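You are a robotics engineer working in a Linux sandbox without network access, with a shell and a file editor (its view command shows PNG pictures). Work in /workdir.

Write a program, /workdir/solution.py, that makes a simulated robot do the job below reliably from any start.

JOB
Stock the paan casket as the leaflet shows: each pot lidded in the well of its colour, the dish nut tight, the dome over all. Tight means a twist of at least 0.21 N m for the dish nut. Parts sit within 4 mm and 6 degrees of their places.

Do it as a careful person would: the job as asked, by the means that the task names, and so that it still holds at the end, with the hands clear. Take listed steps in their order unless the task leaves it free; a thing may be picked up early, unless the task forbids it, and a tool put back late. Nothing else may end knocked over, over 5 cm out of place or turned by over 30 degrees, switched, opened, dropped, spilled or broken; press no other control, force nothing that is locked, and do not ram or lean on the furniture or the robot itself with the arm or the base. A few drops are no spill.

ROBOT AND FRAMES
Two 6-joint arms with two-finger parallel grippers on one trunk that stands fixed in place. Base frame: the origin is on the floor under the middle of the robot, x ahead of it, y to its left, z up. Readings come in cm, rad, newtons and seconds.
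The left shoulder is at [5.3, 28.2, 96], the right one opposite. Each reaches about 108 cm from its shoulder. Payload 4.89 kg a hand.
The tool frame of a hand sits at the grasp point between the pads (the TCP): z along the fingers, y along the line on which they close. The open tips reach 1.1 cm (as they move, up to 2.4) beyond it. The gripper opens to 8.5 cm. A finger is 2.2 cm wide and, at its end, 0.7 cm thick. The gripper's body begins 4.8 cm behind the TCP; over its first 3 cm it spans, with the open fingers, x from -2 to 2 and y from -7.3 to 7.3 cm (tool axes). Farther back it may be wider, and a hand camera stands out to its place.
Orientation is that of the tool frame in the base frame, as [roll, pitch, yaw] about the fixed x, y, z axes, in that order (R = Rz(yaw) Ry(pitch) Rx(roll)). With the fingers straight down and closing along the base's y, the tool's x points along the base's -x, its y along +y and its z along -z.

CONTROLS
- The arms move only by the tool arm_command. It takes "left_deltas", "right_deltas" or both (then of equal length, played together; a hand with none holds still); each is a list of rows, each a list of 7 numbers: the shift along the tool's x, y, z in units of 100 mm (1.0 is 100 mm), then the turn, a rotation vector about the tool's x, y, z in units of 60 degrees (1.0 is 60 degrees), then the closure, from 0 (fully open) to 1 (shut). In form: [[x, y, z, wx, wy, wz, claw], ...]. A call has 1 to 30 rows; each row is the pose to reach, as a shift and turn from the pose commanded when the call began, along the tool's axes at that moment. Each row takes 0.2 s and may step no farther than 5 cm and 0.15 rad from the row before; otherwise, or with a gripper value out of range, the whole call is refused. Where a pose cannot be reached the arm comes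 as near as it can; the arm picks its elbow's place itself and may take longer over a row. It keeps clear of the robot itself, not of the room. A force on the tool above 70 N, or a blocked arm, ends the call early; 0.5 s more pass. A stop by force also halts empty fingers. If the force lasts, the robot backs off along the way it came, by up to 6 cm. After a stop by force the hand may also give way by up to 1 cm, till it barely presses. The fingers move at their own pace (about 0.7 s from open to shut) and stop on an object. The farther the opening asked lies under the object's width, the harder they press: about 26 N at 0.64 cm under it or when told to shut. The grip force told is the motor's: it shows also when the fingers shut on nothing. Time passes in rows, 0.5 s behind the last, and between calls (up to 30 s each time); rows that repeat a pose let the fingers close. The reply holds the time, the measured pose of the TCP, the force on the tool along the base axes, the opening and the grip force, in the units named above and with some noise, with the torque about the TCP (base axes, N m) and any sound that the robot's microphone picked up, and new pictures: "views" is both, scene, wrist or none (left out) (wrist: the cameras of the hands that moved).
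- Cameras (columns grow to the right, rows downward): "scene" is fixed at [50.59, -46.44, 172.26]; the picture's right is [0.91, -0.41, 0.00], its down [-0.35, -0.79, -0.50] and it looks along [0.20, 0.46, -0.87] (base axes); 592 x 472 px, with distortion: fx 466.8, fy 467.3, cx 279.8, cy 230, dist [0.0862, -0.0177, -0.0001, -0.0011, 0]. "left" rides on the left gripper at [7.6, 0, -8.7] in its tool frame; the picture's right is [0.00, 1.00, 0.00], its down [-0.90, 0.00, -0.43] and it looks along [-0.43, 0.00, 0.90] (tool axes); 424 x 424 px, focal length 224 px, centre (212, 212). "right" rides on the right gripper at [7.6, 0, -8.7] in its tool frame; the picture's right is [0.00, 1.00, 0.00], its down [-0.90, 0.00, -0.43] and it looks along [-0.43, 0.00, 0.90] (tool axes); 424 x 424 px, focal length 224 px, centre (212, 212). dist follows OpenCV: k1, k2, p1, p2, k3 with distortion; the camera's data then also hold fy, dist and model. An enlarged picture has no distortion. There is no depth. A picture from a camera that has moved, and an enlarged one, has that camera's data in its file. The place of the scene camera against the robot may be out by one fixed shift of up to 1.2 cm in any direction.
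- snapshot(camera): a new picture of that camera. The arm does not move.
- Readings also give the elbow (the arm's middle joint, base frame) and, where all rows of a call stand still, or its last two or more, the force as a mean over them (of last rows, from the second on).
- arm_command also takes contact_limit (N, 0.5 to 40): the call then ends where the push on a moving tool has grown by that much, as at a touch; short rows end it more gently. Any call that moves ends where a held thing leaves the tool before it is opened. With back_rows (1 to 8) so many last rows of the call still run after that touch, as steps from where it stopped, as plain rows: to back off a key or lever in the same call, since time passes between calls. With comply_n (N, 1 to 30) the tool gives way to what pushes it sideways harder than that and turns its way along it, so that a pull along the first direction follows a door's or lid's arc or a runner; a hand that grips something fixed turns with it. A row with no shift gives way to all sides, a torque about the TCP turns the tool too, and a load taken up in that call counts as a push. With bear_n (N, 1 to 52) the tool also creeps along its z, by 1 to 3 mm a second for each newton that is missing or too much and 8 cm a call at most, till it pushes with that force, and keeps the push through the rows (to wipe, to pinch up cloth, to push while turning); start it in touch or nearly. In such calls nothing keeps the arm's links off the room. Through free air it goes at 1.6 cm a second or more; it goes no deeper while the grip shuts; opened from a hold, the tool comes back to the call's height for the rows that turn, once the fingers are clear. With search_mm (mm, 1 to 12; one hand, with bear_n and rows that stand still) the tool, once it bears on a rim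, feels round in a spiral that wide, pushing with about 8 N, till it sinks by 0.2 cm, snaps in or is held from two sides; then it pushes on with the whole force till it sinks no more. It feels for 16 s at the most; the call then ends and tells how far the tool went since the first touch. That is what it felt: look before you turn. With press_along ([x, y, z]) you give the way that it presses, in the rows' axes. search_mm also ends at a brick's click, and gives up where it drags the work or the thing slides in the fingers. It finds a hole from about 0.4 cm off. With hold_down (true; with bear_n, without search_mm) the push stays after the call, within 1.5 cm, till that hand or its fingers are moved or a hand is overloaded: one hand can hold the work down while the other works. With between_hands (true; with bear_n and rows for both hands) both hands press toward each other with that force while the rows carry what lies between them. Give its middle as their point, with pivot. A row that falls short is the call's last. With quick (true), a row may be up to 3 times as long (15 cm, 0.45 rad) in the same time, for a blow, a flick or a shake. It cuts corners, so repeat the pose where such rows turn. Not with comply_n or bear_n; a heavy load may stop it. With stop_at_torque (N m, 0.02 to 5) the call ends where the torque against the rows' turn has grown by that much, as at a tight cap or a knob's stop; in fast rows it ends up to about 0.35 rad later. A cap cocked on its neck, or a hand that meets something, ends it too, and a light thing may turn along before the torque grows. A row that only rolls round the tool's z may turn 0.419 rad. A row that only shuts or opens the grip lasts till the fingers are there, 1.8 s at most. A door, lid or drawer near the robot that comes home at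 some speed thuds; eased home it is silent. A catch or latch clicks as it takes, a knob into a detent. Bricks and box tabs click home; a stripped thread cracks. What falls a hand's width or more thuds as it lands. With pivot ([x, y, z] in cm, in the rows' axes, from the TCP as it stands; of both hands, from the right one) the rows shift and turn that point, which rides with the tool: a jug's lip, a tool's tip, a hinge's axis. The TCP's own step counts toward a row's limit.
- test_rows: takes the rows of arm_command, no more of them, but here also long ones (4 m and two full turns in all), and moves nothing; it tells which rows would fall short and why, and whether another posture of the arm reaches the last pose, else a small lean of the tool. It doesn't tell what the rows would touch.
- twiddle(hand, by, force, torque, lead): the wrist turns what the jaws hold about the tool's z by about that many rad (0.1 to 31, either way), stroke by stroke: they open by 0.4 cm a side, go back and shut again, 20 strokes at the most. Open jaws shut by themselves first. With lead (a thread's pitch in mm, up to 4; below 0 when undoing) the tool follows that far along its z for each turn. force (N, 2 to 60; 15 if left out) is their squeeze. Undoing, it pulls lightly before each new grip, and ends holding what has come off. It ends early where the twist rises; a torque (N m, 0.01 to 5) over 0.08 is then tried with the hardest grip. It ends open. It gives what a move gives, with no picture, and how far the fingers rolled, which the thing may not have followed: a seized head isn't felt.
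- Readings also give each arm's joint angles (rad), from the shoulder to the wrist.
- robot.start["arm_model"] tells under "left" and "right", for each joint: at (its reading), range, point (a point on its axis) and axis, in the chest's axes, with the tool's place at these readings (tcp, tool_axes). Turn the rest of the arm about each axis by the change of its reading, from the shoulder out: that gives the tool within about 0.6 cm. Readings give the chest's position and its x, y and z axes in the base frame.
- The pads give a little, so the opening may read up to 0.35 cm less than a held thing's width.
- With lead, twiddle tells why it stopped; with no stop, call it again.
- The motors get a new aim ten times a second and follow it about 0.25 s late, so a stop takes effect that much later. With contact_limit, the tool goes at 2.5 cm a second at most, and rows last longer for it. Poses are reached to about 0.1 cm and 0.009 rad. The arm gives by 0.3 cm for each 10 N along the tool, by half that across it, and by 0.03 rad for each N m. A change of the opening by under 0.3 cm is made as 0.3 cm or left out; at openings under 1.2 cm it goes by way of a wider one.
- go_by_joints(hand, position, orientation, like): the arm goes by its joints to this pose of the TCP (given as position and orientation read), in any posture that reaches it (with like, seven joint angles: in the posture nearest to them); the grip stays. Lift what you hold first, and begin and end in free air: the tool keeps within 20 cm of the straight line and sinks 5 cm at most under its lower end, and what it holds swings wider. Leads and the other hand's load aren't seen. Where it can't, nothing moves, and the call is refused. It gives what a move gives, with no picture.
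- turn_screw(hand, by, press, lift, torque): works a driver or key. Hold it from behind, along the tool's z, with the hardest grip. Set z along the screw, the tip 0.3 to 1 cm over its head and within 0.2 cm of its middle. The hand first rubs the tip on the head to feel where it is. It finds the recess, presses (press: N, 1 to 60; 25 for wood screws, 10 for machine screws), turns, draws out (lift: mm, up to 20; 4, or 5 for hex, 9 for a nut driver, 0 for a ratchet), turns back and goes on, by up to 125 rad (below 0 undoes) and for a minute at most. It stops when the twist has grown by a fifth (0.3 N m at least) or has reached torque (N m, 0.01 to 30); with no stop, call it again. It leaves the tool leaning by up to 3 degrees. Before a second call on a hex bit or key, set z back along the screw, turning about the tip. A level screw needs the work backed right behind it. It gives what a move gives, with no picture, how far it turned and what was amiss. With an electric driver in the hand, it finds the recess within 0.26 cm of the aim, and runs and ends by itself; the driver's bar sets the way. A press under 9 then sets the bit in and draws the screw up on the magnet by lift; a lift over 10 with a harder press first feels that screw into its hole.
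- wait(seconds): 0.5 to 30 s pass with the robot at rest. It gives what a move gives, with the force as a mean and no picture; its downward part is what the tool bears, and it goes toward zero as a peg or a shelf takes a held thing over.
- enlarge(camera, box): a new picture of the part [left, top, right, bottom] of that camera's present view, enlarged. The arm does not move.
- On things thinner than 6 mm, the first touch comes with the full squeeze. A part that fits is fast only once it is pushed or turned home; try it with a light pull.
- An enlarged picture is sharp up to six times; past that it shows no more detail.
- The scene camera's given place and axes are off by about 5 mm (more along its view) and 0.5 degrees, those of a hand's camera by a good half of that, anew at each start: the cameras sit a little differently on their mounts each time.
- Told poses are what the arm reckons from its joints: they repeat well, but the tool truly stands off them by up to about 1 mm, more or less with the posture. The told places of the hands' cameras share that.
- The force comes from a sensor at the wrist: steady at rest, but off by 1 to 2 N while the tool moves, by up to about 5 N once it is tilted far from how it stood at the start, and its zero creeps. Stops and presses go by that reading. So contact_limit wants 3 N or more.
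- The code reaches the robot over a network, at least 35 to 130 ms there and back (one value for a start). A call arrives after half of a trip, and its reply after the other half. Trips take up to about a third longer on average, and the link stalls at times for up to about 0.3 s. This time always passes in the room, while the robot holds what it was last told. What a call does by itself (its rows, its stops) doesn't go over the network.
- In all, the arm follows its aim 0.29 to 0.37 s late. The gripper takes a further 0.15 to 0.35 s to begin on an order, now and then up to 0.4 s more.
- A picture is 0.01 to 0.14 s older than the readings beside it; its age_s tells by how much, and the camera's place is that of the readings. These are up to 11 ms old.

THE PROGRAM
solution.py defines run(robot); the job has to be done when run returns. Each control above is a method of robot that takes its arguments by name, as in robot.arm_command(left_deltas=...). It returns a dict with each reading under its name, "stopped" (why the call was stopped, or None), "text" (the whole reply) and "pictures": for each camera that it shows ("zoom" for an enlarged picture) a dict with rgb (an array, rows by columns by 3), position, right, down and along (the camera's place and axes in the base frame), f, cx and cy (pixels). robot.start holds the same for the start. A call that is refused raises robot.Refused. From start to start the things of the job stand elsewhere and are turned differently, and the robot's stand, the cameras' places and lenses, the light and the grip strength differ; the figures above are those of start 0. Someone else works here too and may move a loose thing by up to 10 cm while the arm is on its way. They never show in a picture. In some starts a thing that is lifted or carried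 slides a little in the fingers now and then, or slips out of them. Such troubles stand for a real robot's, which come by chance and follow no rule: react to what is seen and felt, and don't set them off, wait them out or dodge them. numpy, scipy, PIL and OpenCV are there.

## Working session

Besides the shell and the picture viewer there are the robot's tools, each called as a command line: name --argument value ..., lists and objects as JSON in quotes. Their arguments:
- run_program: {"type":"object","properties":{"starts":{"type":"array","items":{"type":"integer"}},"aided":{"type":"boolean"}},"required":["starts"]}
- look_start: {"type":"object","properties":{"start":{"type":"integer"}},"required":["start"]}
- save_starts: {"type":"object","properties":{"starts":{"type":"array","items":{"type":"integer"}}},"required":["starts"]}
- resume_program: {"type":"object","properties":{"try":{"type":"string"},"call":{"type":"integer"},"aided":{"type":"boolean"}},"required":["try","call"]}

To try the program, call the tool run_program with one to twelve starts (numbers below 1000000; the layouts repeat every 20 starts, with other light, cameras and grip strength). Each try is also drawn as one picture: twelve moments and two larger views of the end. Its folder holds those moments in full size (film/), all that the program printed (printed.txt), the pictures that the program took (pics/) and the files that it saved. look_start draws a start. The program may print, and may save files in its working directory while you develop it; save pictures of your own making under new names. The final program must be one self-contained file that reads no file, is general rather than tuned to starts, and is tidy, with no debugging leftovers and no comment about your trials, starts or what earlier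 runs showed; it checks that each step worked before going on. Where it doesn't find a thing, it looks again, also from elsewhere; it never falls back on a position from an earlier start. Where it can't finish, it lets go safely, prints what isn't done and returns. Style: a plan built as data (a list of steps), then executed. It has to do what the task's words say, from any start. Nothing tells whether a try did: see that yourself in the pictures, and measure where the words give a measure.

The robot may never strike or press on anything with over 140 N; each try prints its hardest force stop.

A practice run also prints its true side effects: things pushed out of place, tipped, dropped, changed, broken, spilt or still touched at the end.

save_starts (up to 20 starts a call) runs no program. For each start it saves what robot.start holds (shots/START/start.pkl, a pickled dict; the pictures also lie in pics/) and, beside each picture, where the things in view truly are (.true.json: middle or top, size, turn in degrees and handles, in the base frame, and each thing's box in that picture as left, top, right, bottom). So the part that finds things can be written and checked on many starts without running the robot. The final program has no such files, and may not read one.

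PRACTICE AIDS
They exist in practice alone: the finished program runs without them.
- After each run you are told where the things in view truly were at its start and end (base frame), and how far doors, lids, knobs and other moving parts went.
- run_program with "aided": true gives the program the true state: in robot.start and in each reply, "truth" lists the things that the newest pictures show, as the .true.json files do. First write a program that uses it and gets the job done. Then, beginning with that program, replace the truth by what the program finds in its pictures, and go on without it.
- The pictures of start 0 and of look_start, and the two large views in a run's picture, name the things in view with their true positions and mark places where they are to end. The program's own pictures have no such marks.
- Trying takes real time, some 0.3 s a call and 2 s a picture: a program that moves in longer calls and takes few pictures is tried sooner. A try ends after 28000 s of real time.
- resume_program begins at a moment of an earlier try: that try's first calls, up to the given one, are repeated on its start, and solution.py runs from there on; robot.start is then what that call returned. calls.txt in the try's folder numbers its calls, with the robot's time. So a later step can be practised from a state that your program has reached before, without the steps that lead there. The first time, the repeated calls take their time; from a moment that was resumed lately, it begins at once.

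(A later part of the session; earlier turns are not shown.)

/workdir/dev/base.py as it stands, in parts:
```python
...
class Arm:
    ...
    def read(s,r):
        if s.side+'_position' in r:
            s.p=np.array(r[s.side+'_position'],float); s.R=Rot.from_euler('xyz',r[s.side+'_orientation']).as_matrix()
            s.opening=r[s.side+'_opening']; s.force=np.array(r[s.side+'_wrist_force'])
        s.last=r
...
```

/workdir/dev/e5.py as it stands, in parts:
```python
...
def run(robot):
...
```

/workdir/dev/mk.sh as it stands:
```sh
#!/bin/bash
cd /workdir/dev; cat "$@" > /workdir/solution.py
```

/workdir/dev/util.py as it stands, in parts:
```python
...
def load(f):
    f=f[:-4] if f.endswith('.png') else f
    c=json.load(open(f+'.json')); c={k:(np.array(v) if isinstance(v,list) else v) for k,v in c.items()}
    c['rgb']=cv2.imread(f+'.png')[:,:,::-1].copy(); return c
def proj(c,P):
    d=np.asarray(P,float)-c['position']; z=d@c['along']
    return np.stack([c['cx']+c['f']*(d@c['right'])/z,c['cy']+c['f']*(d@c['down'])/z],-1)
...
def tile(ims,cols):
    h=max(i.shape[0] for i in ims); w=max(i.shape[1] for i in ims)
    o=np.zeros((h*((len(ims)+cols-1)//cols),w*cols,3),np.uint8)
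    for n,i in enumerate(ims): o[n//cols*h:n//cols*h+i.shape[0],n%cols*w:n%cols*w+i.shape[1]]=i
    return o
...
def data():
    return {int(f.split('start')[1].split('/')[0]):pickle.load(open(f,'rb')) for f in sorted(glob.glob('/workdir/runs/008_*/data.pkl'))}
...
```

View /workdir/pics/a.png

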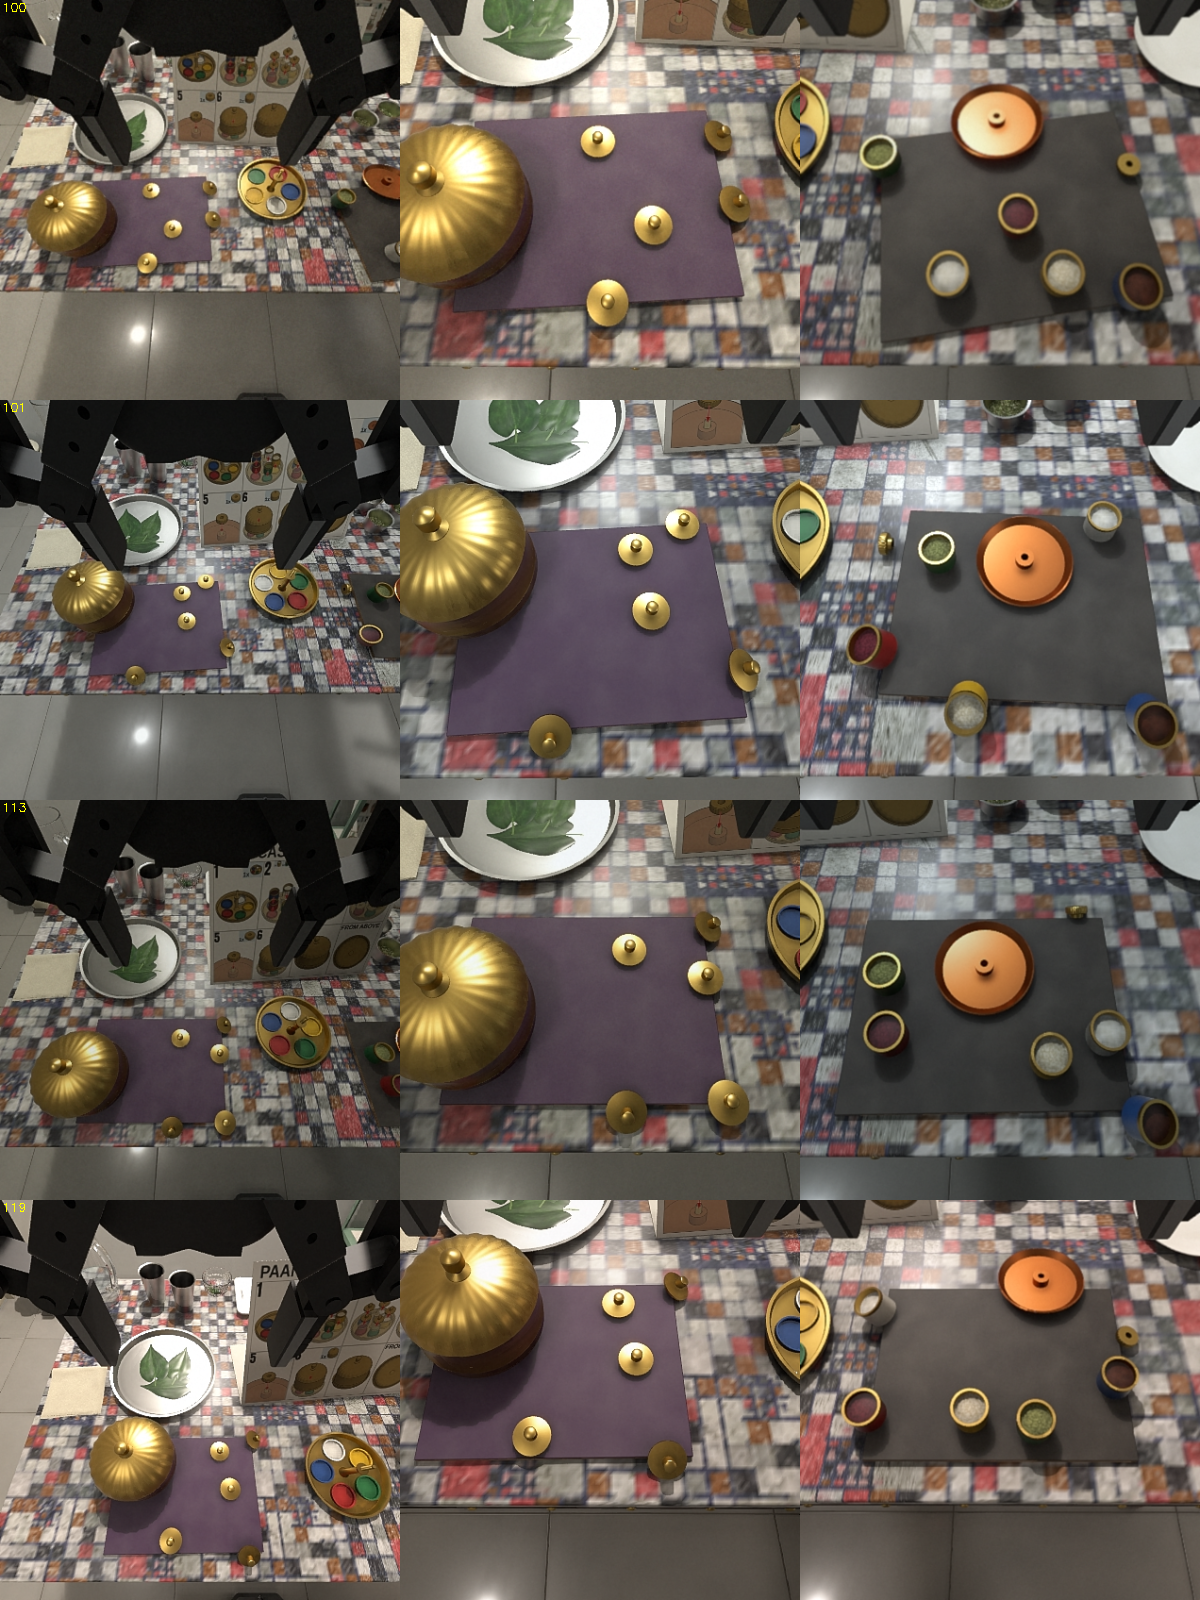

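View /workdir/pics/b.png

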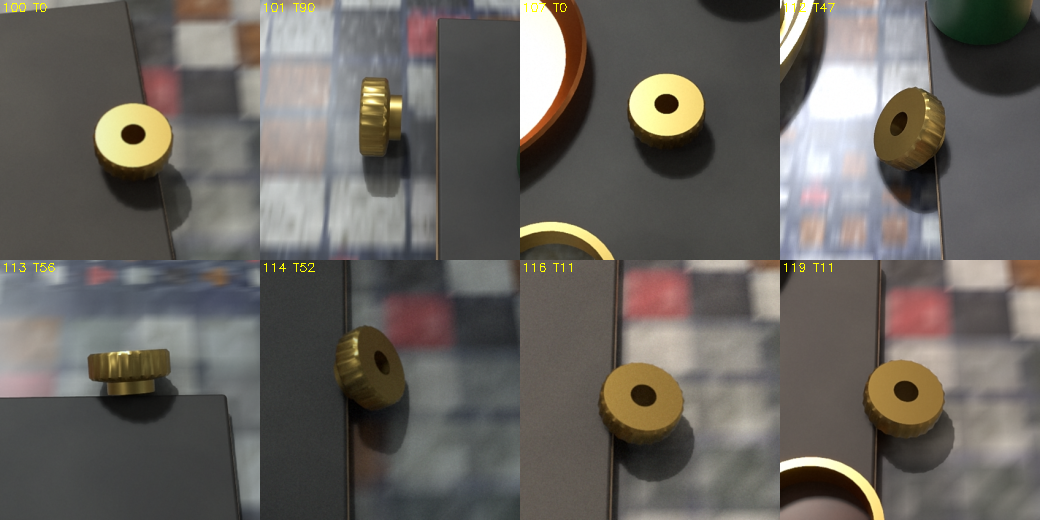

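```bash
cd /workdir/dev; cat > p1_geometry.py <<'E'
"""Stock the paan casket: pots into their wells, lids, leaf dish, nut, dome.

Every part is a turned shape, so one edge fitter finds them all in the hand cameras' pictures.
Lengths are in cm, angles in degrees unless a name says otherwise.
"""
import itertools
from dataclasses import dataclass, field, replace

import cv2
import numpy as np
from numpy.lib.stride_tricks import sliding_window_view
from scipy.spatial.transform import Rotation

UP = np.array([0.0, 0.0, 1.0])
FINGERS_DOWN = np.diag([-1.0, 1.0, -1.0])


class Trouble(Exception):
    """A step didn't work as planned."""


# ---------------------------------------------------------------- geometry

def norm(v):
    return np.linalg.norm(v, axis=-1)


def unit(v):
    v = np.asarray(v, float)
    return v / np.maximum(norm(v), 1e-9)[..., None]


def flat(v):
    return v * [1, 1, 0]


def wrap(degrees):
    return (degrees + 180) % 360 - 180


def bearing(v):
    return np.degrees(np.arctan2(v[1], v[0]))


def heading(degrees):
    a = np.radians(degrees)
    return np.stack([np.cos(a), np.sin(a), 0 * a], -1)


def angle(a, b):
    return np.degrees(np.arccos(np.clip(unit(a) @ unit(b), -1, 1)))


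def spin(vector):
    return Rotation.from_rotvec(vector).as_matrix()


def turn(axis, degrees):
    return spin(unit(axis) * np.radians(degrees))


def swing(a, b):
    """The shortest rotation that takes direction a to direction b."""
    axis = np.cross(a, b)
    return turn(axis if norm(axis) > 1e-6 else np.cross(a, [0.6, 0.8, 0.0]), angle(a, b))


def directions(limit, step):
    """Unit vectors about `step` apart that lean up to `limit` from the vertical."""
    found = []
    for lean in np.arange(0, limit + 1, step):
        count = max(1, round(360 * np.sin(np.radians(lean)) / step))
        found += [turn(heading(a), lean) @ UP for a in np.arange(count) * 360 / count]
    return found


class Shape:
    """A solid of revolution. Its outline is a list of (radius, height, marks).

    Marks: 'e' the corner shows as a ring-shaped edge; and for the face up to the next corner:
    's' its silhouette shows, 'm' it is bare metal, 'c' it carries the part's colour.
    """

    def __init__(self, name, outline, grip=None):
        self.name = name
        self.grip = grip
        self.marks = [corner[2] for corner in outline]
        self.start = np.array([corner[:2] for corner in outline], float)
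        self.radius, self.height = self.start.max(axis=0)
        self.start[:, 1] -= self.height / 2
        self.run = np.roll(self.start, -1, axis=0) - self.start
        self.size = np.hypot(*self.start.T).max()

    def marked(self, mark):
        return [i for i, marks in enumerate(self.marks) if mark in marks]

    @staticmethod
    def ring(radius, height, spacing):
        count = max(8, int(2 * np.pi * radius / spacing))
        out = heading((np.arange(count) + 0.5) * 360 / count)
        return radius * out + height * UP, np.cross(UP, out)

    def edges(self, eye, spacing):
        """Points on the rings and silhouettes as seen from `eye`, and the edges' directions."""
        found = [self.ring(*self.start[i], spacing) for i in self.marked("e")]
        for i in self.marked("s"):
            (r, z), (dr, dz) = self.start[i], self.run[i]
            cosine = (r * dz + dr * (eye[2] - z)) / (dz * np.hypot(eye[0], eye[1]) + 1e-9)
            if abs(cosine) < 1:
                count = max(1, int(np.hypot(dr, dz) / spacing))
                t = ((np.arange(count) + 0.5) / count)[:, None]
                for side in (-1, 1):
                    out = heading(bearing(eye) + side * np.degrees(np.arccos(cosine)))
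                    line = dr * out + dz * UP
                    found.append((r * out + z * UP + t * line, np.tile(unit(line), (count, 1))))
        return [np.concatenate(part) for part in zip(*found)]

    def surface(self, spacing, mark=""):
        """Points spread over the faces that bear this mark (all faces if none is given)."""
        rings = [np.zeros((0, 3))]
        for i in self.marked(mark):
            count = int(np.ceil(norm(self.run[i]) / spacing))
            steps = (np.arange(count) + (0.5 if mark else 0.0)) / count
            rings += [self.ring(*(self.start[i] + t * self.run[i]), spacing)[0] for t in steps]
        return np.concatenate(rings)

    def hides(self, points, eye):
        """Tells for each point whether the solid lies between it and the eye."""
        ray = unit(eye - points)
        (r, z), (dr, dz) = self.start.T, self.run.T
        dz = np.where(np.abs(dz) < 1e-3, 1e-3, dz)
        share, rate = (points[:, 2:] - z) / dz, ray[:, 2:] / dz
        a = (ray[:, :2] ** 2).sum(1)[:, None] - (dr * rate) ** 2
        b = (points[:, :2] * ray[:, :2]).sum(1)[:, None] - (r + dr * share) * dr * rate
        c = (points[:, :2] ** 2).sum(1)[:, None] - (r + dr * share) ** 2
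        hit = False
        with np.errstate(invalid="ignore", divide="ignore"):
            root = np.sqrt(b * b - a * c)
            for t in ((root - b) / a, (-root - b) / a):
                hit = hit | (t > 0.06) & (t < norm(eye - points)[:, None]) & (np.abs(share + t * rate - 0.5) <= 0.5)
        return hit.any(axis=1)

    def depth(self, axis):
        """How far the solid reaches below its middle when its axis points this way."""
        return (self.start[:, 0] * np.hypot(axis[0], axis[1]) - self.start[:, 1] * axis[2]).max()


@dataclass(frozen=True)
class Grip:
    """A cylindrical stretch of a part for the pads: its width and its ends above the part's foot."""
    width: float
    low: float
    high: float


POT = Shape("pot", [
    (0, 0, ""), (1.85, 0, ""), (2.0, 0.15, "esc"), (2.0, 2.9, ""), (2.03, 2.9, "em"), (2.03, 3.4, "em"),
    (1.76, 3.4, "e"), (1.76, 2.4, ""), (0, 2.4, "")], Grip(4.05, 1.5, 3.4))
LID = Shape("lid", [
    (0, 0, "m"), (1.5, 0, "esm"), (1.66, 0.55, "m"), (2.1, 0.55, "em"), (2.1, 0.73, "em"), (0.45, 1.15, "m"),
    (0.68, 1.45, "sm"), (0.68, 2.3, "em"), (0, 2.5, "")], Grip(1.36, 1.3, 2.35))
NUT = Shape("nut", [
    (0.42, 0, "em"), (0.8, 0, "esm"), (0.8, 0.45, "m"), (1.3, 0.45, ""), (1.39, 0.55, "esm"), (1.39, 1.3, ""),
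    (1.3, 1.4, "em"), (0.42, 1.4, "e")], Grip(2.8, 0.25, 1.35))
DISH = Shape("dish", [
    (0.45, 0, ""), (4.9, 0, ""), (5.8, 0.9, "e"), (5.7, 1.0, "m"), (4.8, 0.15, "em"), (1.08, 0.15, "es"),
    (1.08, 1.6, "e"), (0.45, 1.6, "e")], Grip(2.16, 0.45, 1.6))
DOME = Shape("dome", [
    (0, 0, ""), (7.75, 0, "es"), (7.75, 6.5, "esm"), (7.4, 7.7, "sm"), (6.4, 9.0, "sm"), (4.8, 10.1, "sm"),
    (2.8, 10.8, "sm"), (1.3, 11.0, "e"), (0.6, 11.4, ""), (0.6, 11.8, ""), (1.1, 12.2, "es"), (1.1, 13.6, "e"),
    (0, 14.1, "")], Grip(2.2, 11.9, 13.6))
TRAY = Shape("tray", [
    (0, 0, ""), (8.0, 0, ""), (8.7, 1.8, "em"), (8.3, 1.8, "em"), (7.9, 0.4, "e"), (1.1, 0.4, "e"), (0.6, 1.3, "s"),
    (0.6, 5.55, ""), (1.1, 6.05, "e"), (1.1, 6.35, "e"), (0.38, 6.35, "s"), (0.38, 9.1, ""), (0.3, 9.3, "e"),
    (0, 9.3, "")], Grip(2.2, 5.2, 6.35))
WELL = Shape("well", [
    (0, 0, ""), (2.42, 0, "ec"), (2.42, 0.7, "ec"), (2.2, 0.7, "ec"), (2.12, 0.1, "c"), (0, 0.1, "")])

WELL_CIRCLE = 4.9       # from the post to the middle of a well
TRAY_FLOOR = 0.4        # these are heights above the tray's foot
POT_SEAT = 0.5
LID_SEAT = 3.33
DISH_SEAT = 6.38
NUT_SEAT = 7.98
DOME_SEAT = 0.42
THREAD_START = 8.75
THREAD_PITCH = 0.125
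BOARD = 0.8             # thickness of the boards that the parts lie on or lean against


@dataclass(eq=False)
class Thing:
    """A shape at a pose (its middle and its axes); `score` tells how well a picture bore it out."""
    shape: Shape
    middle: np.ndarray
    axes: np.ndarray = field(default_factory=lambda: np.eye(3))
    score: float = 0.0

    @classmethod
    def standing(cls, shape, foot):
        return cls(shape, foot + shape.height / 2 * UP)

    @property
    def axis(self):
        return self.axes[:, 2]

    @property
    def tilt(self):
        return angle(self.axis, UP)

    def at(self, height):
        """The point on the axis at this height above the foot."""
        return self.middle + (height - self.shape.height / 2) * self.axis

    def inward(self, points):
        return (points - self.middle) @ self.axes

    def outward(self, points):
        return points @ self.axes.T + self.middle

    def moved(self, shift, rotation):
        return replace(self, middle=rotation @ self.middle + shift, axes=rotation @ self.axes)

    def seat(self, shape, height, well=None):
        """A part of this shape as it sits on this tray, on the post or over a well."""
        aside = 0 if well is None else WELL_CIRCLE * self.axes @ heading(72.0 * well)
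        return Thing.standing(shape, self.at(height) + aside)

    def solids(self):
        wells = [self.seat(WELL, TRAY_FLOOR, k) for k in range(5)] if self.shape is TRAY else []
        return [self] + wells


def tip_reach(opening):
    """How far the finger tips reach beyond the TCP; the linkage swings them forward as they close."""
    return np.sqrt(5.75 ** 2 - (opening / 2 - 0.55) ** 2) - 3.3


def hand_boxes(opening):
    """Boxes (low and high corners, tool axes) round the fingers, the linkage, the body and the camera."""
    half, tip = opening / 2, tip_reach(opening)
    finger = np.array([[[-1.1, half, tip - 1.4], [1.1, half + 0.85, tip]],
                       [[-1.1, half, tip - 3.0], [1.1, half + 1.3, tip - 1.4]],
                       [[-1.4, half, tip - 3.8], [1.4, half + 2.0, tip - 3.0]],
                       [[-2.0, half, tip - 5.8], [2.0, half + 3.1, tip - 3.8]],
                       [[-2.0, 0.6 * half, -6.0], [2.0, half + 3.1, tip - 4.6]]])
    other = np.sort(finger * [1, -1, 1], axis=1)
    body = [[[-2.0, -7.3, -9.5], [2.0, 7.3, -5.8]], [[-4.2, -4.5, -30.0], [4.2, 4.5, -7.8]],
            [[2.0, -2.6, -13.5], [10.3, 2.6, -7.3]]]
    return np.concatenate([finger, other, body])


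def hand_hides(points, eye, opening):
    """Tells for points in tool axes whether the hand lies between them and its camera."""
    boxes = hand_boxes(opening)[:-1]
    t = (boxes[None] - points[:, None, None]) / (eye - points + 1e-9)[:, None, None]
    enter, leave = t.min(axis=2).max(axis=2), t.max(axis=2).min(axis=2)
    return ((enter < leave) & (leave > 0) & (enter < 1)).any(axis=1)
E
cat > p2_vision.py <<'E'


# ---------------------------------------------------------------- vision

class View:
    """A picture of a hand camera, with the hand's pose and opening when it was taken."""

    def __init__(self, rgb, eye, axes, focal, centre, hand):
        self.rgb, self.eye, self.axes, self.focal, self.centre, self.hand = rgb, eye, axes, focal, centre, hand
        self.image = cv2.GaussianBlur(np.log(rgb.astype(np.float32) + 25), (0, 0), 0.7)
        self.blockers = []

    def project(self, points):
        local = (points - self.eye) @ self.axes
        return self.focal * local[..., :2] / np.maximum(local[..., 2:], 0.1) + self.centre

    def on_level(self, pixels, height):
        rays = np.concatenate([(pixels - self.centre) / self.focal, np.ones_like(pixels[..., :1])], -1) @ self.axes.T
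        return self.eye + rays * (height - self.eye[2]) / rays[..., 2:]

    def scale(self, point):
        """Pixels to the cm at this point."""
        return self.focal / max((point - self.eye) @ self.axes[:, 2], 1.0)

    def inside(self, points):
        pixels = self.project(points)
        return ((pixels > 2) & (pixels < np.array(self.rgb.shape[1::-1]) - 3)).all(axis=-1)

    def shows(self, points, solids=()):
        """Tells which points lie in the picture, hidden neither by the hand nor by solids."""
        tcp, axes, opening = self.hand
        seen = self.inside(points) & ~hand_hides((points - tcp) @ axes, (self.eye - tcp) @ axes, opening)
        rays = unit(points - self.eye)
        for solid in (*solids, *self.blockers):
            near = seen & (norm(np.cross(rays, solid.middle - self.eye)) < solid.shape.size)
            if near.any():
                seen[near] = ~solid.shape.hides(solid.inward(points[near]), solid.inward(self.eye))
        return seen

    def sample(self, image, pixels):
        grid = pixels.reshape(len(pixels), -1, 2).astype(np.float32)
        values = cv2.remap(image, grid, None, cv2.INTER_LINEAR, borderMode=cv2.BORDER_REPLICATE)
        return values.reshape(pixels.shape[:-1] + image.shape[2:])

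    def edges(self, thing, spacing, gauge=None):
        """The visible edge points of a thing, their pixels and the edges' normals in the picture."""
        solids, points, lines = thing.solids(), [], []
        for solid in solids:
            local, along = solid.shape.edges(solid.inward(self.eye), spacing)
            points.append(solid.outward(local))
            lines.append(along @ solid.axes.T)
        points, lines = np.concatenate(points), np.concatenate(lines)
        seen = self.shows(points, solids)
        points, lines = points[seen], lines[seen]
        pixels = self.project(points)
        along = self.project(points + 0.01 * lines) - pixels
        long = norm(along) > 0.004 * self.scale(thing.middle)
        return points[long], pixels[long], unit(along[long])[:, ::-1] * [1, -1]

    def colours(self, thing, mark, solids=None):
        """The colours of the visible faces that bear this mark."""
        points = thing.outward(thing.shape.surface(thing.shape.size / 12, mark))
        points = points[self.shows(points, solids or [thing])]
        return self.sample(self.rgb, self.project(points)).astype(float) if len(points) else np.zeros((0, 3))

    def edge_peaks(self, pixels, normals, reach):
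        """Along each normal: the offsets of the picture's edges within `reach` pixels, and their clarity."""
        offsets = np.arange(-np.ceil(reach) - 2, np.ceil(reach) + 3)
        across = pixels[:, None] + offsets[:, None] * normals[:, None]
        along = normals[:, None, ::-1] * [1, -1]
        strips = [self.sample(self.image, across + k * along) for k in (-1.5, 0, 1.5)]
        mean = sum(strips) / 3
        slope = norm(mean[:, 2:] - mean[:, :-2]) / 2
        skew = norm(strips[2] - strips[0])[:, 2:-2] / 3
        before, peak, after = slope[:, :-2], slope[:, 1:-1], slope[:, 2:]
        crest = (peak >= before) & (peak > after)
        shift = np.where(crest, (after - before) / (2 * (2 * peak - before - after) + 1e-9), 0)
        clarity = crest * peak ** 2 / (peak ** 2 + (3 * skew) ** 2 + 0.025 ** 2)
        return offsets[2:-2] + shift, clarity, peak

    def edge_field(self, point, half, step):
        """Edge directions in a small picture that looks straight at a point, `step` cm to the pixel."""
        axes = swing(self.axes[:, 2], point - self.eye) @ self.axes
        grid = np.arange(-half, half + 1) * step
        points = point + grid[None, :, None] * axes[:, 0] + grid[:, None, None] * axes[:, 1]
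        smooth = cv2.GaussianBlur(self.image, (0, 0), max(0.3, 0.5 * step * self.scale(point)))
        patch = self.sample(smooth, self.project(points))
        gy, gx = np.gradient(patch, axis=(0, 1))
        xx, yy, xy = [cv2.GaussianBlur((a * b).sum(-1), (0, 0), 0.8) for a, b in ((gx, gx), (gy, gy), (gx, gy))]
        return axes, np.stack([xx - yy, 2 * xy], -1) / (xx + yy + 0.06 ** 2)[..., None]


def search(view, guesses, spread, keep=4):
    """Slides each guessed pose across the picture by up to `spread`; gives those that match best."""
    point, shape = guesses[0].middle, guesses[0].shape
    step = max(shape.size / 28, 0.9 / view.scale(point))
    slide = int(np.ceil(spread / step))
    half = slide + int(1.35 * shape.size / step) + 4
    axes, directions_seen = view.edge_field(point, half, step)
    windows = sliding_window_view(directions_seen, (2 * slide + 1,) * 2, axis=(0, 1))
    distance, found = norm(point - view.eye), []
    for guess in guesses:
        points, pixels, normals = view.edges(guess, 2.5 * step)
        if len(points) < 12:
            continue
        ends = view.on_level(pixels + normals[:, ::-1] * [1, -1], points[:, 2:])
        local = (np.stack([points, ends]) - view.eye) @ axes
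        first, second = local[..., :2] / local[..., 2:] * distance / step
        dx, dy = unit(second - first).T
        column, row = np.clip(np.round(first).astype(int) + half - slide, 0, len(windows) - 1).T
        match = np.einsum("nk,nkij->ij", np.stack([dy * dy - dx * dx, -2 * dx * dy], 1), windows[row, column])
        down, right = np.array(np.unravel_index(match.argmax(), match.shape)) - slide
        shift = step * (right * axes[:, 0] + down * axes[:, 1])
        ray = guess.middle + shift - view.eye
        middle = view.eye + ray * (guess.middle[2] - view.eye[2]) / ray[2]
        found.append(replace(guess, middle=middle, score=match.max() / (len(points) + 15)))
    best = []
    for thing in sorted(found, key=lambda t: -t.score):
        if len(best) < keep and not any(alike(thing, other) for other in best):
            best.append(thing)
    return best


def alike(a, b):
    return a.shape is not TRAY and norm(a.middle - b.middle) < 0.5 and angle(a.axis, b.axis) < 15


def edge_equations(view, thing, width):
    """Matches the thing's edges to the picture's; gives points, gradients (px/cm), offsets (px), weights."""
    points, pixels, normals = view.edges(thing, max(thing.shape.size / 30, 3 / view.scale(thing.middle)))
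    if len(points) < 8:
        return np.zeros((0, 3)), np.zeros((0, 3)), np.zeros(0), np.zeros(0)
    offsets, clarity, strength = view.edge_peaks(pixels, normals, 2.5 * width)
    weights = clarity * np.exp(-0.5 * (offsets / width) ** 2)
    pick = np.arange(len(points)), (weights * np.sqrt(strength)).argmax(axis=1)
    local = (points - view.eye) @ view.axes
    slant = -(normals * local[:, :2]).sum(1, keepdims=True) / local[:, 2:]
    gradient = (view.focal / local[:, 2:] * np.hstack([normals, slant])) @ view.axes.T
    return points, gradient, offsets[pick], weights[pick]


def widths(view, thing, rough):
    """Ever narrower bands (px) in which edges are matched."""
    scale = view.scale(thing.middle)
    return np.geomspace(max(1.5, rough * scale), 1.0, 7)


def refine(view, thing, rough=0.1, firmness=1.0, upright=False):
    """Fits the pose to the picture's edges. The guessed height counts with this firmness (1/cm)."""
    height = thing.middle[2]
    for width in widths(view, thing, rough):
        points, gradient, offsets, weights = edge_equations(view, thing, width)
        rows = np.hstack([gradient, np.cross(points - thing.middle, gradient)])
        weights = weights / (4 * width ** 2)
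        damping = np.diag([0.3, 0.3, 0.3 + firmness ** 2, *[1e9 if upright else 3.0] * 2, 3.0])
        pull = np.array([0, 0, firmness ** 2 * (height - thing.middle[2]), 0, 0, 0])
        step = np.linalg.solve(rows.T * weights @ rows + damping, rows.T @ (weights * offsets) + pull)
        thing = replace(thing, middle=thing.middle + step[:3], axes=spin(step[3:]) @ thing.axes)
    return replace(thing, score=support(view, thing))


def support(view, thing):
    """The share of the thing's visible edges that the picture shows."""
    weights = edge_equations(view, thing, max(1.0, 0.025 * view.scale(thing.middle)))[3]
    return weights.sum() / (len(weights) + 15)
E
cat > v.py <<'E'
import sys; sys.path.insert(0,'/workdir/dev')
exec(open('/workdir/dev/p1_geometry.py').read()); exec(open('/workdir/dev/p2_vision.py').read())
from util import data,tile,load
import pickle,glob,time
def mkview(p):
    c=p['pic']; A=np.stack([c['right'],c['down'],c['along']],1); u,_,vt=np.linalg.svd(A)
    return View(c['rgb'],np.array(c['position']),u@vt,c['f'],np.array([c['cx'],c['cy']])-0.5,(p['p'],p['R'],p['opening']))
def shape_of(n): return TRAY if 'tray' in n else LID if 'lid' in n else NUT if 'nut' in n else DISH if 'dish' in n else DOME if 'dome' in n and 'board' not in n else POT if n.endswith('pot') else None
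def draw(v,things,size=None,txt='',around=None):
    im=v.rgb[:,:,::-1].copy(); k=2; im=cv2.resize(im,None,fx=k,fy=k,interpolation=cv2.INTER_CUBIC)
    for t in things:
        P,px,n=v.edges(t,max(t.shape.size/25,3/v.scale(t.middle)))
        for q in px: cv2.circle(im,tuple(np.round((q+0.5)*k-0.5).astype(int)),1,(255,0,255),-1)
    if around is not None:
        u,w=((v.project(things[0].middle)+0.5)*k).astype(int); h=int(around*v.scale(things[0].middle)*k)
        im=cv2.getRectSubPix(im,(2*h,2*h),(float(u),float(w)))
    im=im[::-1,::-1].copy()
    if size: im=cv2.resize(im,(size,size),interpolation=cv2.INTER_AREA)
    cv2.putText(im,txt,(2,11),0,0.4,(0,255,255)); return im
E
cat > t1.py <<'E'
from v import *
D=data(); out=[]
t0=time.time()
for s,d in D.items():
    for p in d['pics']:
        if p['label']!='close': continue
        t=p['thing']; sh=shape_of(t['name']); v=mkview(p); c=np.array(t['centre'])
        lim,st={NUT:(180,15),POT:(36,12),LID:(36,12),DISH:(10,10),DOME:(6,6)}[sh]
        G=[Thing(sh,np.array([c[0],c[1],76.4+sh.depth(a)]),swing(UP,a)) for a in directions(lim,st)]
        F=sorted([refine(v,g,rough=sh.size/25,firmness=2.5) for g in search(v,G,1.5)],key=lambda t:-t.score)
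        f=F[0]; out.append((s,p,f))
        if abs(f.tilt-t['tilt'])>3 or norm(f.middle-c)>0.7 or f.score<0.45: print(s,t['name'],t['tilt'],'%.1f'%f.tilt,(f.middle-c).round(2),[round(float(x.score),2) for x in F])
print(time.time()-t0,len(out))
for sh in (POT,LID,NUT,DISH,DOME): print(sh.name,np.percentile([f.score for s,p,f in out if f.shape is sh],[0,10,50,100]).round(2))
pickle.dump([(s,p,f.shape.name,f.middle,f.axes) for s,p,f in out],open('fits.pkl','wb'))
E
python3 t1.py
```

```text
100 casket dome 0 3.9 [-0.06 -0.46  0.74] [0.52, 0.51]
100 leaf dish 9 6.5 [0.25 0.05 0.2 ] [0.44, 0.43, 0.29, 0.19]
101 blue pot 19 22.0 [ 0.02  0.01 -0.19] [0.71, 0.48, 0.33, 0.29]
107 pot lid 0 1.6 [ 0.79  0.25 -0.4 ] [0.75, 0.43, 0.37, 0.36]
107 pot lid 0 1.5 [ 0.77  0.19 -0.4 ] [0.71, 0.45, 0.41, 0.36]
107 pot lid 33 26.7 [ 0.69  0.11 -0.18] [0.68, 0.67, 0.65, 0.64]
107 white pot 19 28.0 [ 0.56 -0.36  0.07] [0.72, 0.59, 0.34, 0.29]
112 pot lid 29 28.5 [ 0.56  0.24 -0.72] [0.73, 0.41, 0.29, 0.21]
112 pot lid 33 27.2 [ 0.49  0.28 -0.55] [0.69, 0.68, 0.68, 0.68]
112 pot lid 0 1.1 [ 0.54  0.23 -0.74] [0.74, 0.48, 0.45, 0.42]
112 pot lid 27 27.5 [ 0.47  0.22 -0.76] [0.72, 0.63, 0.63, 0.23]
112 pot lid 0 1.1 [ 0.54  0.25 -0.72] [0.74, 0.48, 0.45, 0.42]
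113 pot lid 28 28.5 [ 0.43 -0.04 -0.72] [0.71, 0.71, 0.25, 0.2]
113 pot lid 0 0.8 [ 0.46  0.01 -0.77] [0.76, 0.37, 0.31, 0.27]
113 pot lid 0 0.8 [ 0.53  0.05 -0.77] [0.75, 0.42, 0.4, 0.24]
113 pot lid 25 26.4 [ 0.43  0.01 -0.69] [0.75, 0.63, 0.59, 0.49]
113 casket dome 0 3.6 [0.08 0.05 0.32] [0.53, 0.51]
113 leaf dish 0 0.5 [-0.31  0.23  0.67] [0.47, 0.47, 0.46, 0.32]
113 dish nut 56 59.6 [-0.36  0.27  0.45] [0.68, 0.4, 0.25, 0.19]
114 casket dome 6 6.4 [-0.37 -0.01  0.67] [0.5, 0.48, 0.41, 0.27]
114 leaf dish 0 0.8 [-0.25  0.13  0.67] [0.42, 0.38, 0.38, 0.2]
114 yellow pot 19 22.1 [-0.22  0.12  0.46] [0.61, 0.59, 0.56, 0.35]
116 leaf dish 0 0.8 [-0.21 -0.08  0.45] [0.45, 0.44, 0.42, 0.27]
119 casket dome 0 1.0 [-0.21  0.46  0.66] [0.59, 0.51]
20.385905504226685 94
pot [0.61 0.71 0.75 0.83]
lid [0.68 0.69 0.73 0.78]
nut [0.57 0.57 0.68 0.73]
dish [0.42 0.43 0.46 0.52]
dome [0.47 0.49 0.54 0.59]
```

```bash
cd /workdir/dev; cat > t2.py <<'E'
from v import *
D=data(); out=[]
for s,d in D.items():
    tr=[t for t in d['truth'] if 'tray' in t['name']]
    for p in d['pics']:
        if p['label']!='cal': continue
        v=mkview(p); c=np.array(tr[0]['centre'])+[0,0,0.05]
        G=[Thing(TRAY,c,turn(UP,a)) for a in range(0,72,12)]
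        F=sorted([refine(v,g,rough=0.3,firmness=2.5,upright=True) for g in search(v,G,10,2)],key=lambda t:-t.score)
        f=F[0]; t=min(tr,key=lambda t:norm(f.middle-t['centre'])); out.append((s,p,f,t,v))
    print(s,' '.join('%s%.2f/%.1f%s'%(p['side'][0],f.score,norm(f.middle-t['centre']),'*' if t is not tr[0] else '') for s_,p,f,t,v in out if s_==s))
pickle.dump([(s,dict(p,thing=t),f.shape.name,f.middle,f.axes) for s,p,f,t,v in out if f.score>0.35],open('fits_tray.pkl','wb'))
E
python3 t2.py
cat > dims.py <<'E'
from v import *
import scipy.sparse as sp, scipy.sparse.linalg as spl
SH={s.name:s for s in (POT,LID,NUT,DISH,DOME,TRAY,WELL)}
def tagged(shape,eye,spacing):
    P=[];L=[];I=[];T=[]
    for i in shape.marked('e'):
        p,l=shape.ring(*shape.start[i],spacing); P.append(p);L.append(l);I+= [i]*len(p);T+=[0]*len(p)
    for i in shape.marked('s'):
        (r,z),(dr,dz)=shape.start[i],shape.run[i]; co=(r*dz+dr*(eye[2]-z))/(dz*np.hypot(eye[0],eye[1])+1e-9)
        if abs(co)<1:
            n=max(1,int(np.hypot(dr,dz)/spacing)); t=((np.arange(n)+.5)/n)
            for sd in (-1,1):
                o=heading(bearing(eye)+sd*np.degrees(np.arccos(co))); ln=dr*o+dz*UP
                P.append(r*o+z*UP+t[:,None]*ln); L.append(np.tile(unit(ln),(n,1))); I+=[i]*n; T+=list(t)
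    return np.concatenate(P),np.concatenate(L),np.array(I),np.array(T)
items=pickle.load(open('fits_tray.pkl','rb'))+pickle.load(open('fits.pkl','rb'))
idx={}; 
def var(k,n):
    if k not in idx: idx[k]=(sum(v[1] for v in idx.values()),n)
    return idx[k][0]
obs=[]; things={}; cams={}
for s,p,n,m,A in items:
    key=(s,p['side'],n,tuple(p['thing']['centre'])); 
    if key not in things: things[key]=Thing(SH[n],m,A)
    cams[(s,p['side'])]=np.zeros(6); v=mkview(p); obs.append((key,v,v.eye.copy(),v.axes.copy(),p)); var(key,6); var((s,p['side']),6)
for n,sh in SH.items(): var(n,2*len(sh.start))
var('wc',1); N=sum(v[1] for v in idx.values()); init={n:sh.start.copy() for n,sh in SH.items()}
for it,width in enumerate([8,8,6,6,5,4,4,3,3,2,2,1.5,1.5,1.2,1,1,1]):
    H=np.zeros((N,N)); g=np.zeros(N); stat={}
    for key,v,e0,A0,p in obs:
        th=things[key]; ck=key[:2]; cm=cams[ck]; v.eye=e0+A0@cm[:3]; v.axes=A0@spin(cm[3:]); S=th.solids()
        if it<3 and th.shape is not TRAY: continue
        for so in S:
            P,L,I,T=tagged(so.shape,so.inward(v.eye),th.shape.size/30); out=unit(flat(P))@so.axes.T; P=so.outward(P); L=L@so.axes.T
            px=v.project(P); al=v.project(P+.01*L)-px; ok=v.shows(P,S)&(norm(al)>0.004*v.scale(th.middle))
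            if ok.sum()<3: continue
            P,px,al,I,T,out=P[ok],px[ok],al[ok],I[ok],T[ok],out[ok]; nn=unit(al)[:,::-1]*[1,-1]
            off,cl,st=v.edge_peaks(px,nn,2.5*width); w=cl*np.exp(-.5*(off/width)**2); k=np.arange(len(P)),(w*np.sqrt(st)).argmax(1); off=off[k]; w=w[k]
            lo=(P-v.eye)@v.axes; gl=v.focal/lo[:,2:]*np.hstack([nn,-(nn*lo[:,:2]).sum(1,keepdims=True)/lo[:,2:]]); G=gl@v.axes.T
            nv=len(so.shape.start); Jd=np.zeros((len(P),2*nv)); ar=np.arange(len(P)); gr=(G*out).sum(1); gz=G@so.axis
            for ii,tt in ((I,1-T),((I+1)%nv,T)): Jd[ar,2*ii]+=gr*tt; Jd[ar,2*ii+1]+=gz*tt
            J=np.hstack([G,np.cross(P-th.middle,G),-gl,-np.cross(lo,gl),Jd*(it>3),(G@unit(flat(so.middle-th.middle)))[:,None]*(so.shape is WELL)*(it>3)])
            c=np.r_[idx[key][0]+np.arange(6),idx[ck][0]+np.arange(6),idx[so.shape.name][0]+np.arange(2*nv),idx['wc'][0]]
            ww=w/(4*width**2); H[np.ix_(c,c)]+=J.T*ww@J; g[c]+=J.T@(ww*off)
            for i in set(I): stat.setdefault((so.shape.name,i),[]).append(w[I==i].mean())
    def prior(i,err,sig): H[i,i]+=1/sig**2; g[i]+=err/sig**2
    for key,th in things.items():
        i=idx[key][0]; c=np.array(key[3])+[0,0,0.05*(th.shape is TRAY)]
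        for k in range(3): prior(i+k,c[k]-th.middle[k],0.07 if it>3 or th.shape is TRAY else 1)
        up=[o[4]['thing']['tilt'] for o in obs if o[0]==key][0]==0; e=np.cross(th.axis,UP)*up
        for k in range(2): prior(i+3+k,e[k],0.002 if up else .5)
        prior(i+5,0,.3)
    for ck,cm in cams.items():
        for k in range(6): prior(idx[ck][0]+k,-cm[k],0.3 if k<3 else 0.006)
    for n,sh in SH.items():
        for k,e in enumerate((init[n]-sh.start).ravel()): prior(idx[n][0]+k,e,0.1)
    prior(idx['wc'][0],0,0.1)
    x=np.linalg.solve(H,g)
    for key,th in things.items(): i=idx[key][0]; th.middle=th.middle+x[i:i+3]; th.axes=spin(x[i+3:i+6])@th.axes
    for ck in cams: cams[ck]=cams[ck]+x[idx[ck][0]:][:6]
    for n,sh in SH.items(): sh.start+=x[idx[n][0]:][:2*len(sh.start)].reshape(-1,2); sh.run=np.roll(sh.start,-1,0)-sh.start
    import v as V; V.WELL_CIRCLE+=x[idx['wc'][0]]
print('wc',V.WELL_CIRCLE)
for n,sh in SH.items(): print(n,' '.join('(%.2f,%.2f %s %s)'%(r,z+sh.height/2,m,'%.2f'%np.mean(stat[(n,i)]) if (n,i) in stat else '') for i,((r,z),m) in enumerate(zip(sh.start,sh.marks))))
for ck,cm in cams.items(): print(ck,cm[:3].round(2),np.degrees(cm[3:]).round(2),end='; ')
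pickle.dump(cams,open('cams.pkl','wb'))
ims=[]
for n in ('pot','lid','nut','dish','dome','tray'):
    o=[o for o in obs if o[0][2]==n]
    key,v,*_=o[1]; ims.append(draw(v,[things[key]],520,n,SH[n].size*1.1))
cv2.imwrite('../pics/a.png',tile(ims,3))
E
time python3 dims.py
```

```text
100 l0.64/0.4 l0.72/0.4 l0.69/0.3 l0.65/0.4 r0.52/0.2
101 l0.64/0.2 r0.60/0.2
107 l0.62/0.7 r0.63/0.6
112 l0.68/0.7 l0.70/0.7 l0.34/0.4 l0.64/0.7 r0.68/0.3 r0.69/0.4 r0.69/0.5 r0.59/0.4 r0.72/0.4
113 l0.68/0.6 l0.73/0.6 l0.68/0.6 l0.58/0.7 l0.73/0.6 r0.64/0.7 r0.68/0.7 r0.37/0.8 r0.55/0.7 r0.68/0.7
114 l0.63/0.4 l0.69/0.3 l0.68/0.3 l0.65/0.3 l0.70/0.3 r0.58/0.7 r0.62/0.7 r0.60/0.6 r0.55/0.6 r0.61/0.7
116 l0.43/0.6 l0.71/0.7 l0.70/0.7 l0.67/0.7 l0.70/0.7 r0.58/0.5 r0.64/0.5 r0.60/0.6 r0.57/0.4 r0.63/0.5
119 l0.69/0.5 l0.74/0.5 l0.71/0.5 l0.68/0.5 l0.72/0.5 r0.68/0.4 r0.55/0.3 r0.68/0.4 r0.49/0.4 r0.68/0.4
wc 4.885127409006687
pot (0.00,0.00  ) (1.85,0.00  ) (1.99,0.21 esc 0.76) (1.99,2.90  ) (2.00,2.95 em 0.75) (2.03,3.42 em 0.85) (1.76,3.42 e 0.86) (1.76,2.40  ) (0.00,2.40  )
lid (0.00,0.00 m ) (1.45,0.10 esm 0.74) (1.66,0.55 m ) (1.76,0.40 em 0.70) (2.08,0.82 em 0.91) (0.45,1.15 m ) (0.67,1.45 sm 0.84) (0.66,2.31 em 0.56) (0.00,2.50  )
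nut (0.42,0.00 em ) (0.80,0.02 esm 0.70) (0.81,0.45 m ) (1.30,0.45  ) (1.36,0.58 esm 0.48) (1.41,1.30  ) (1.31,1.43 em 0.82) (0.42,1.43 e 0.91)
dish (0.45,0.00  ) (4.90,0.00  ) (5.80,1.04 e 0.88) (5.70,1.00 m ) (4.91,0.29 em 0.95) (1.07,0.25 es 0.73) (1.11,1.56 e 0.54) (0.43,1.59 e 0.95)
dome (0.00,0.00  ) (7.78,0.11 es 0.58) (7.84,6.73 esm 0.83) (7.53,7.74 sm ) (6.40,9.00 sm ) (4.80,10.10 sm ) (2.80,10.80 sm ) (1.29,10.95 e 0.77) (0.60,11.40  ) (0.60,11.80  ) (1.08,12.19 es 0.70) (1.07,13.52 e 0.71) (0.00,14.10  )
tray (0.00,0.00  ) (8.00,0.00  ) (8.68,1.84 em 0.86) (8.25,1.84 em 0.88) (7.90,0.53 e 0.74) (1.07,0.55 e 0.85) (0.58,1.30 s 0.72) (0.57,5.55  ) (0.92,6.23 e 0.71) (1.10,6.45 e 0.57) (0.38,6.35 s 0.63) (0.39,9.10  ) (0.30,9.34 e 0.67) (0.00,9.30  )
well (0.00,0.00  ) (2.42,0.00 ec ) (2.40,0.84 ec 0.81) (2.16,0.56 ec 0.60) (2.12,0.10 c ) (0.00,0.10  )
(100, 'left') [ 0.12  0.04 -0.  ] [ 0.13  0.48 -0.05]; (100, 'right') [-0.09  0.05  0.09] [0.52 0.11 0.13]; (101, 'left') [-0.05  0.18  0.13] [0.02 0.23 0.26]; (101, 'right') [ 0.05  0.19 -0.03] [0.05 0.07 0.02]; (107, 'left') [-0.16 -0.22 -0.43] [ 0.45 -0.14  0.03]; (107, 'right') [ 0.3  -0.07 -0.08] [0.48 0.22 0.05]; (112, 'left') [-0.28  0.02 -0.62] [0.16 0.19 0.1 ]; (112, 'right') [-0.05 -0.25  0.05] [-0.09 -0.07  0.17]; (113, 'left') [ 0.12 -0.1  -0.62] [-0.24 -0.23 -0.02]; (113, 'right') [-0.39 -0.03  0.59] [ 0.12 -0.05 -0.26]; (114, 'left') [-0.02  0.18  0.25] [ 0.16  0.12 -0.23]; (114, 'right') [-0.15  0.12  0.6 ] [ 0.16  0.08 -0.14]; (116, 'left') [-0.07 -0.22  0.62] [ 0.2   0.16 -0.73]; (116, 'right') [-0.17  0.23  0.46] [ 0.26  0.34 -0.8 ]; (119, 'left') [-0.34  0.11  0.17] [ 0.13 -0.17 -0.22]; (119, 'right') [ 0.17  0.04 -0.37] [ 0.12 -0.19  0.1 ]; 
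real	0m16.505s
user	0m16.391s
sys	0m0.272s
```

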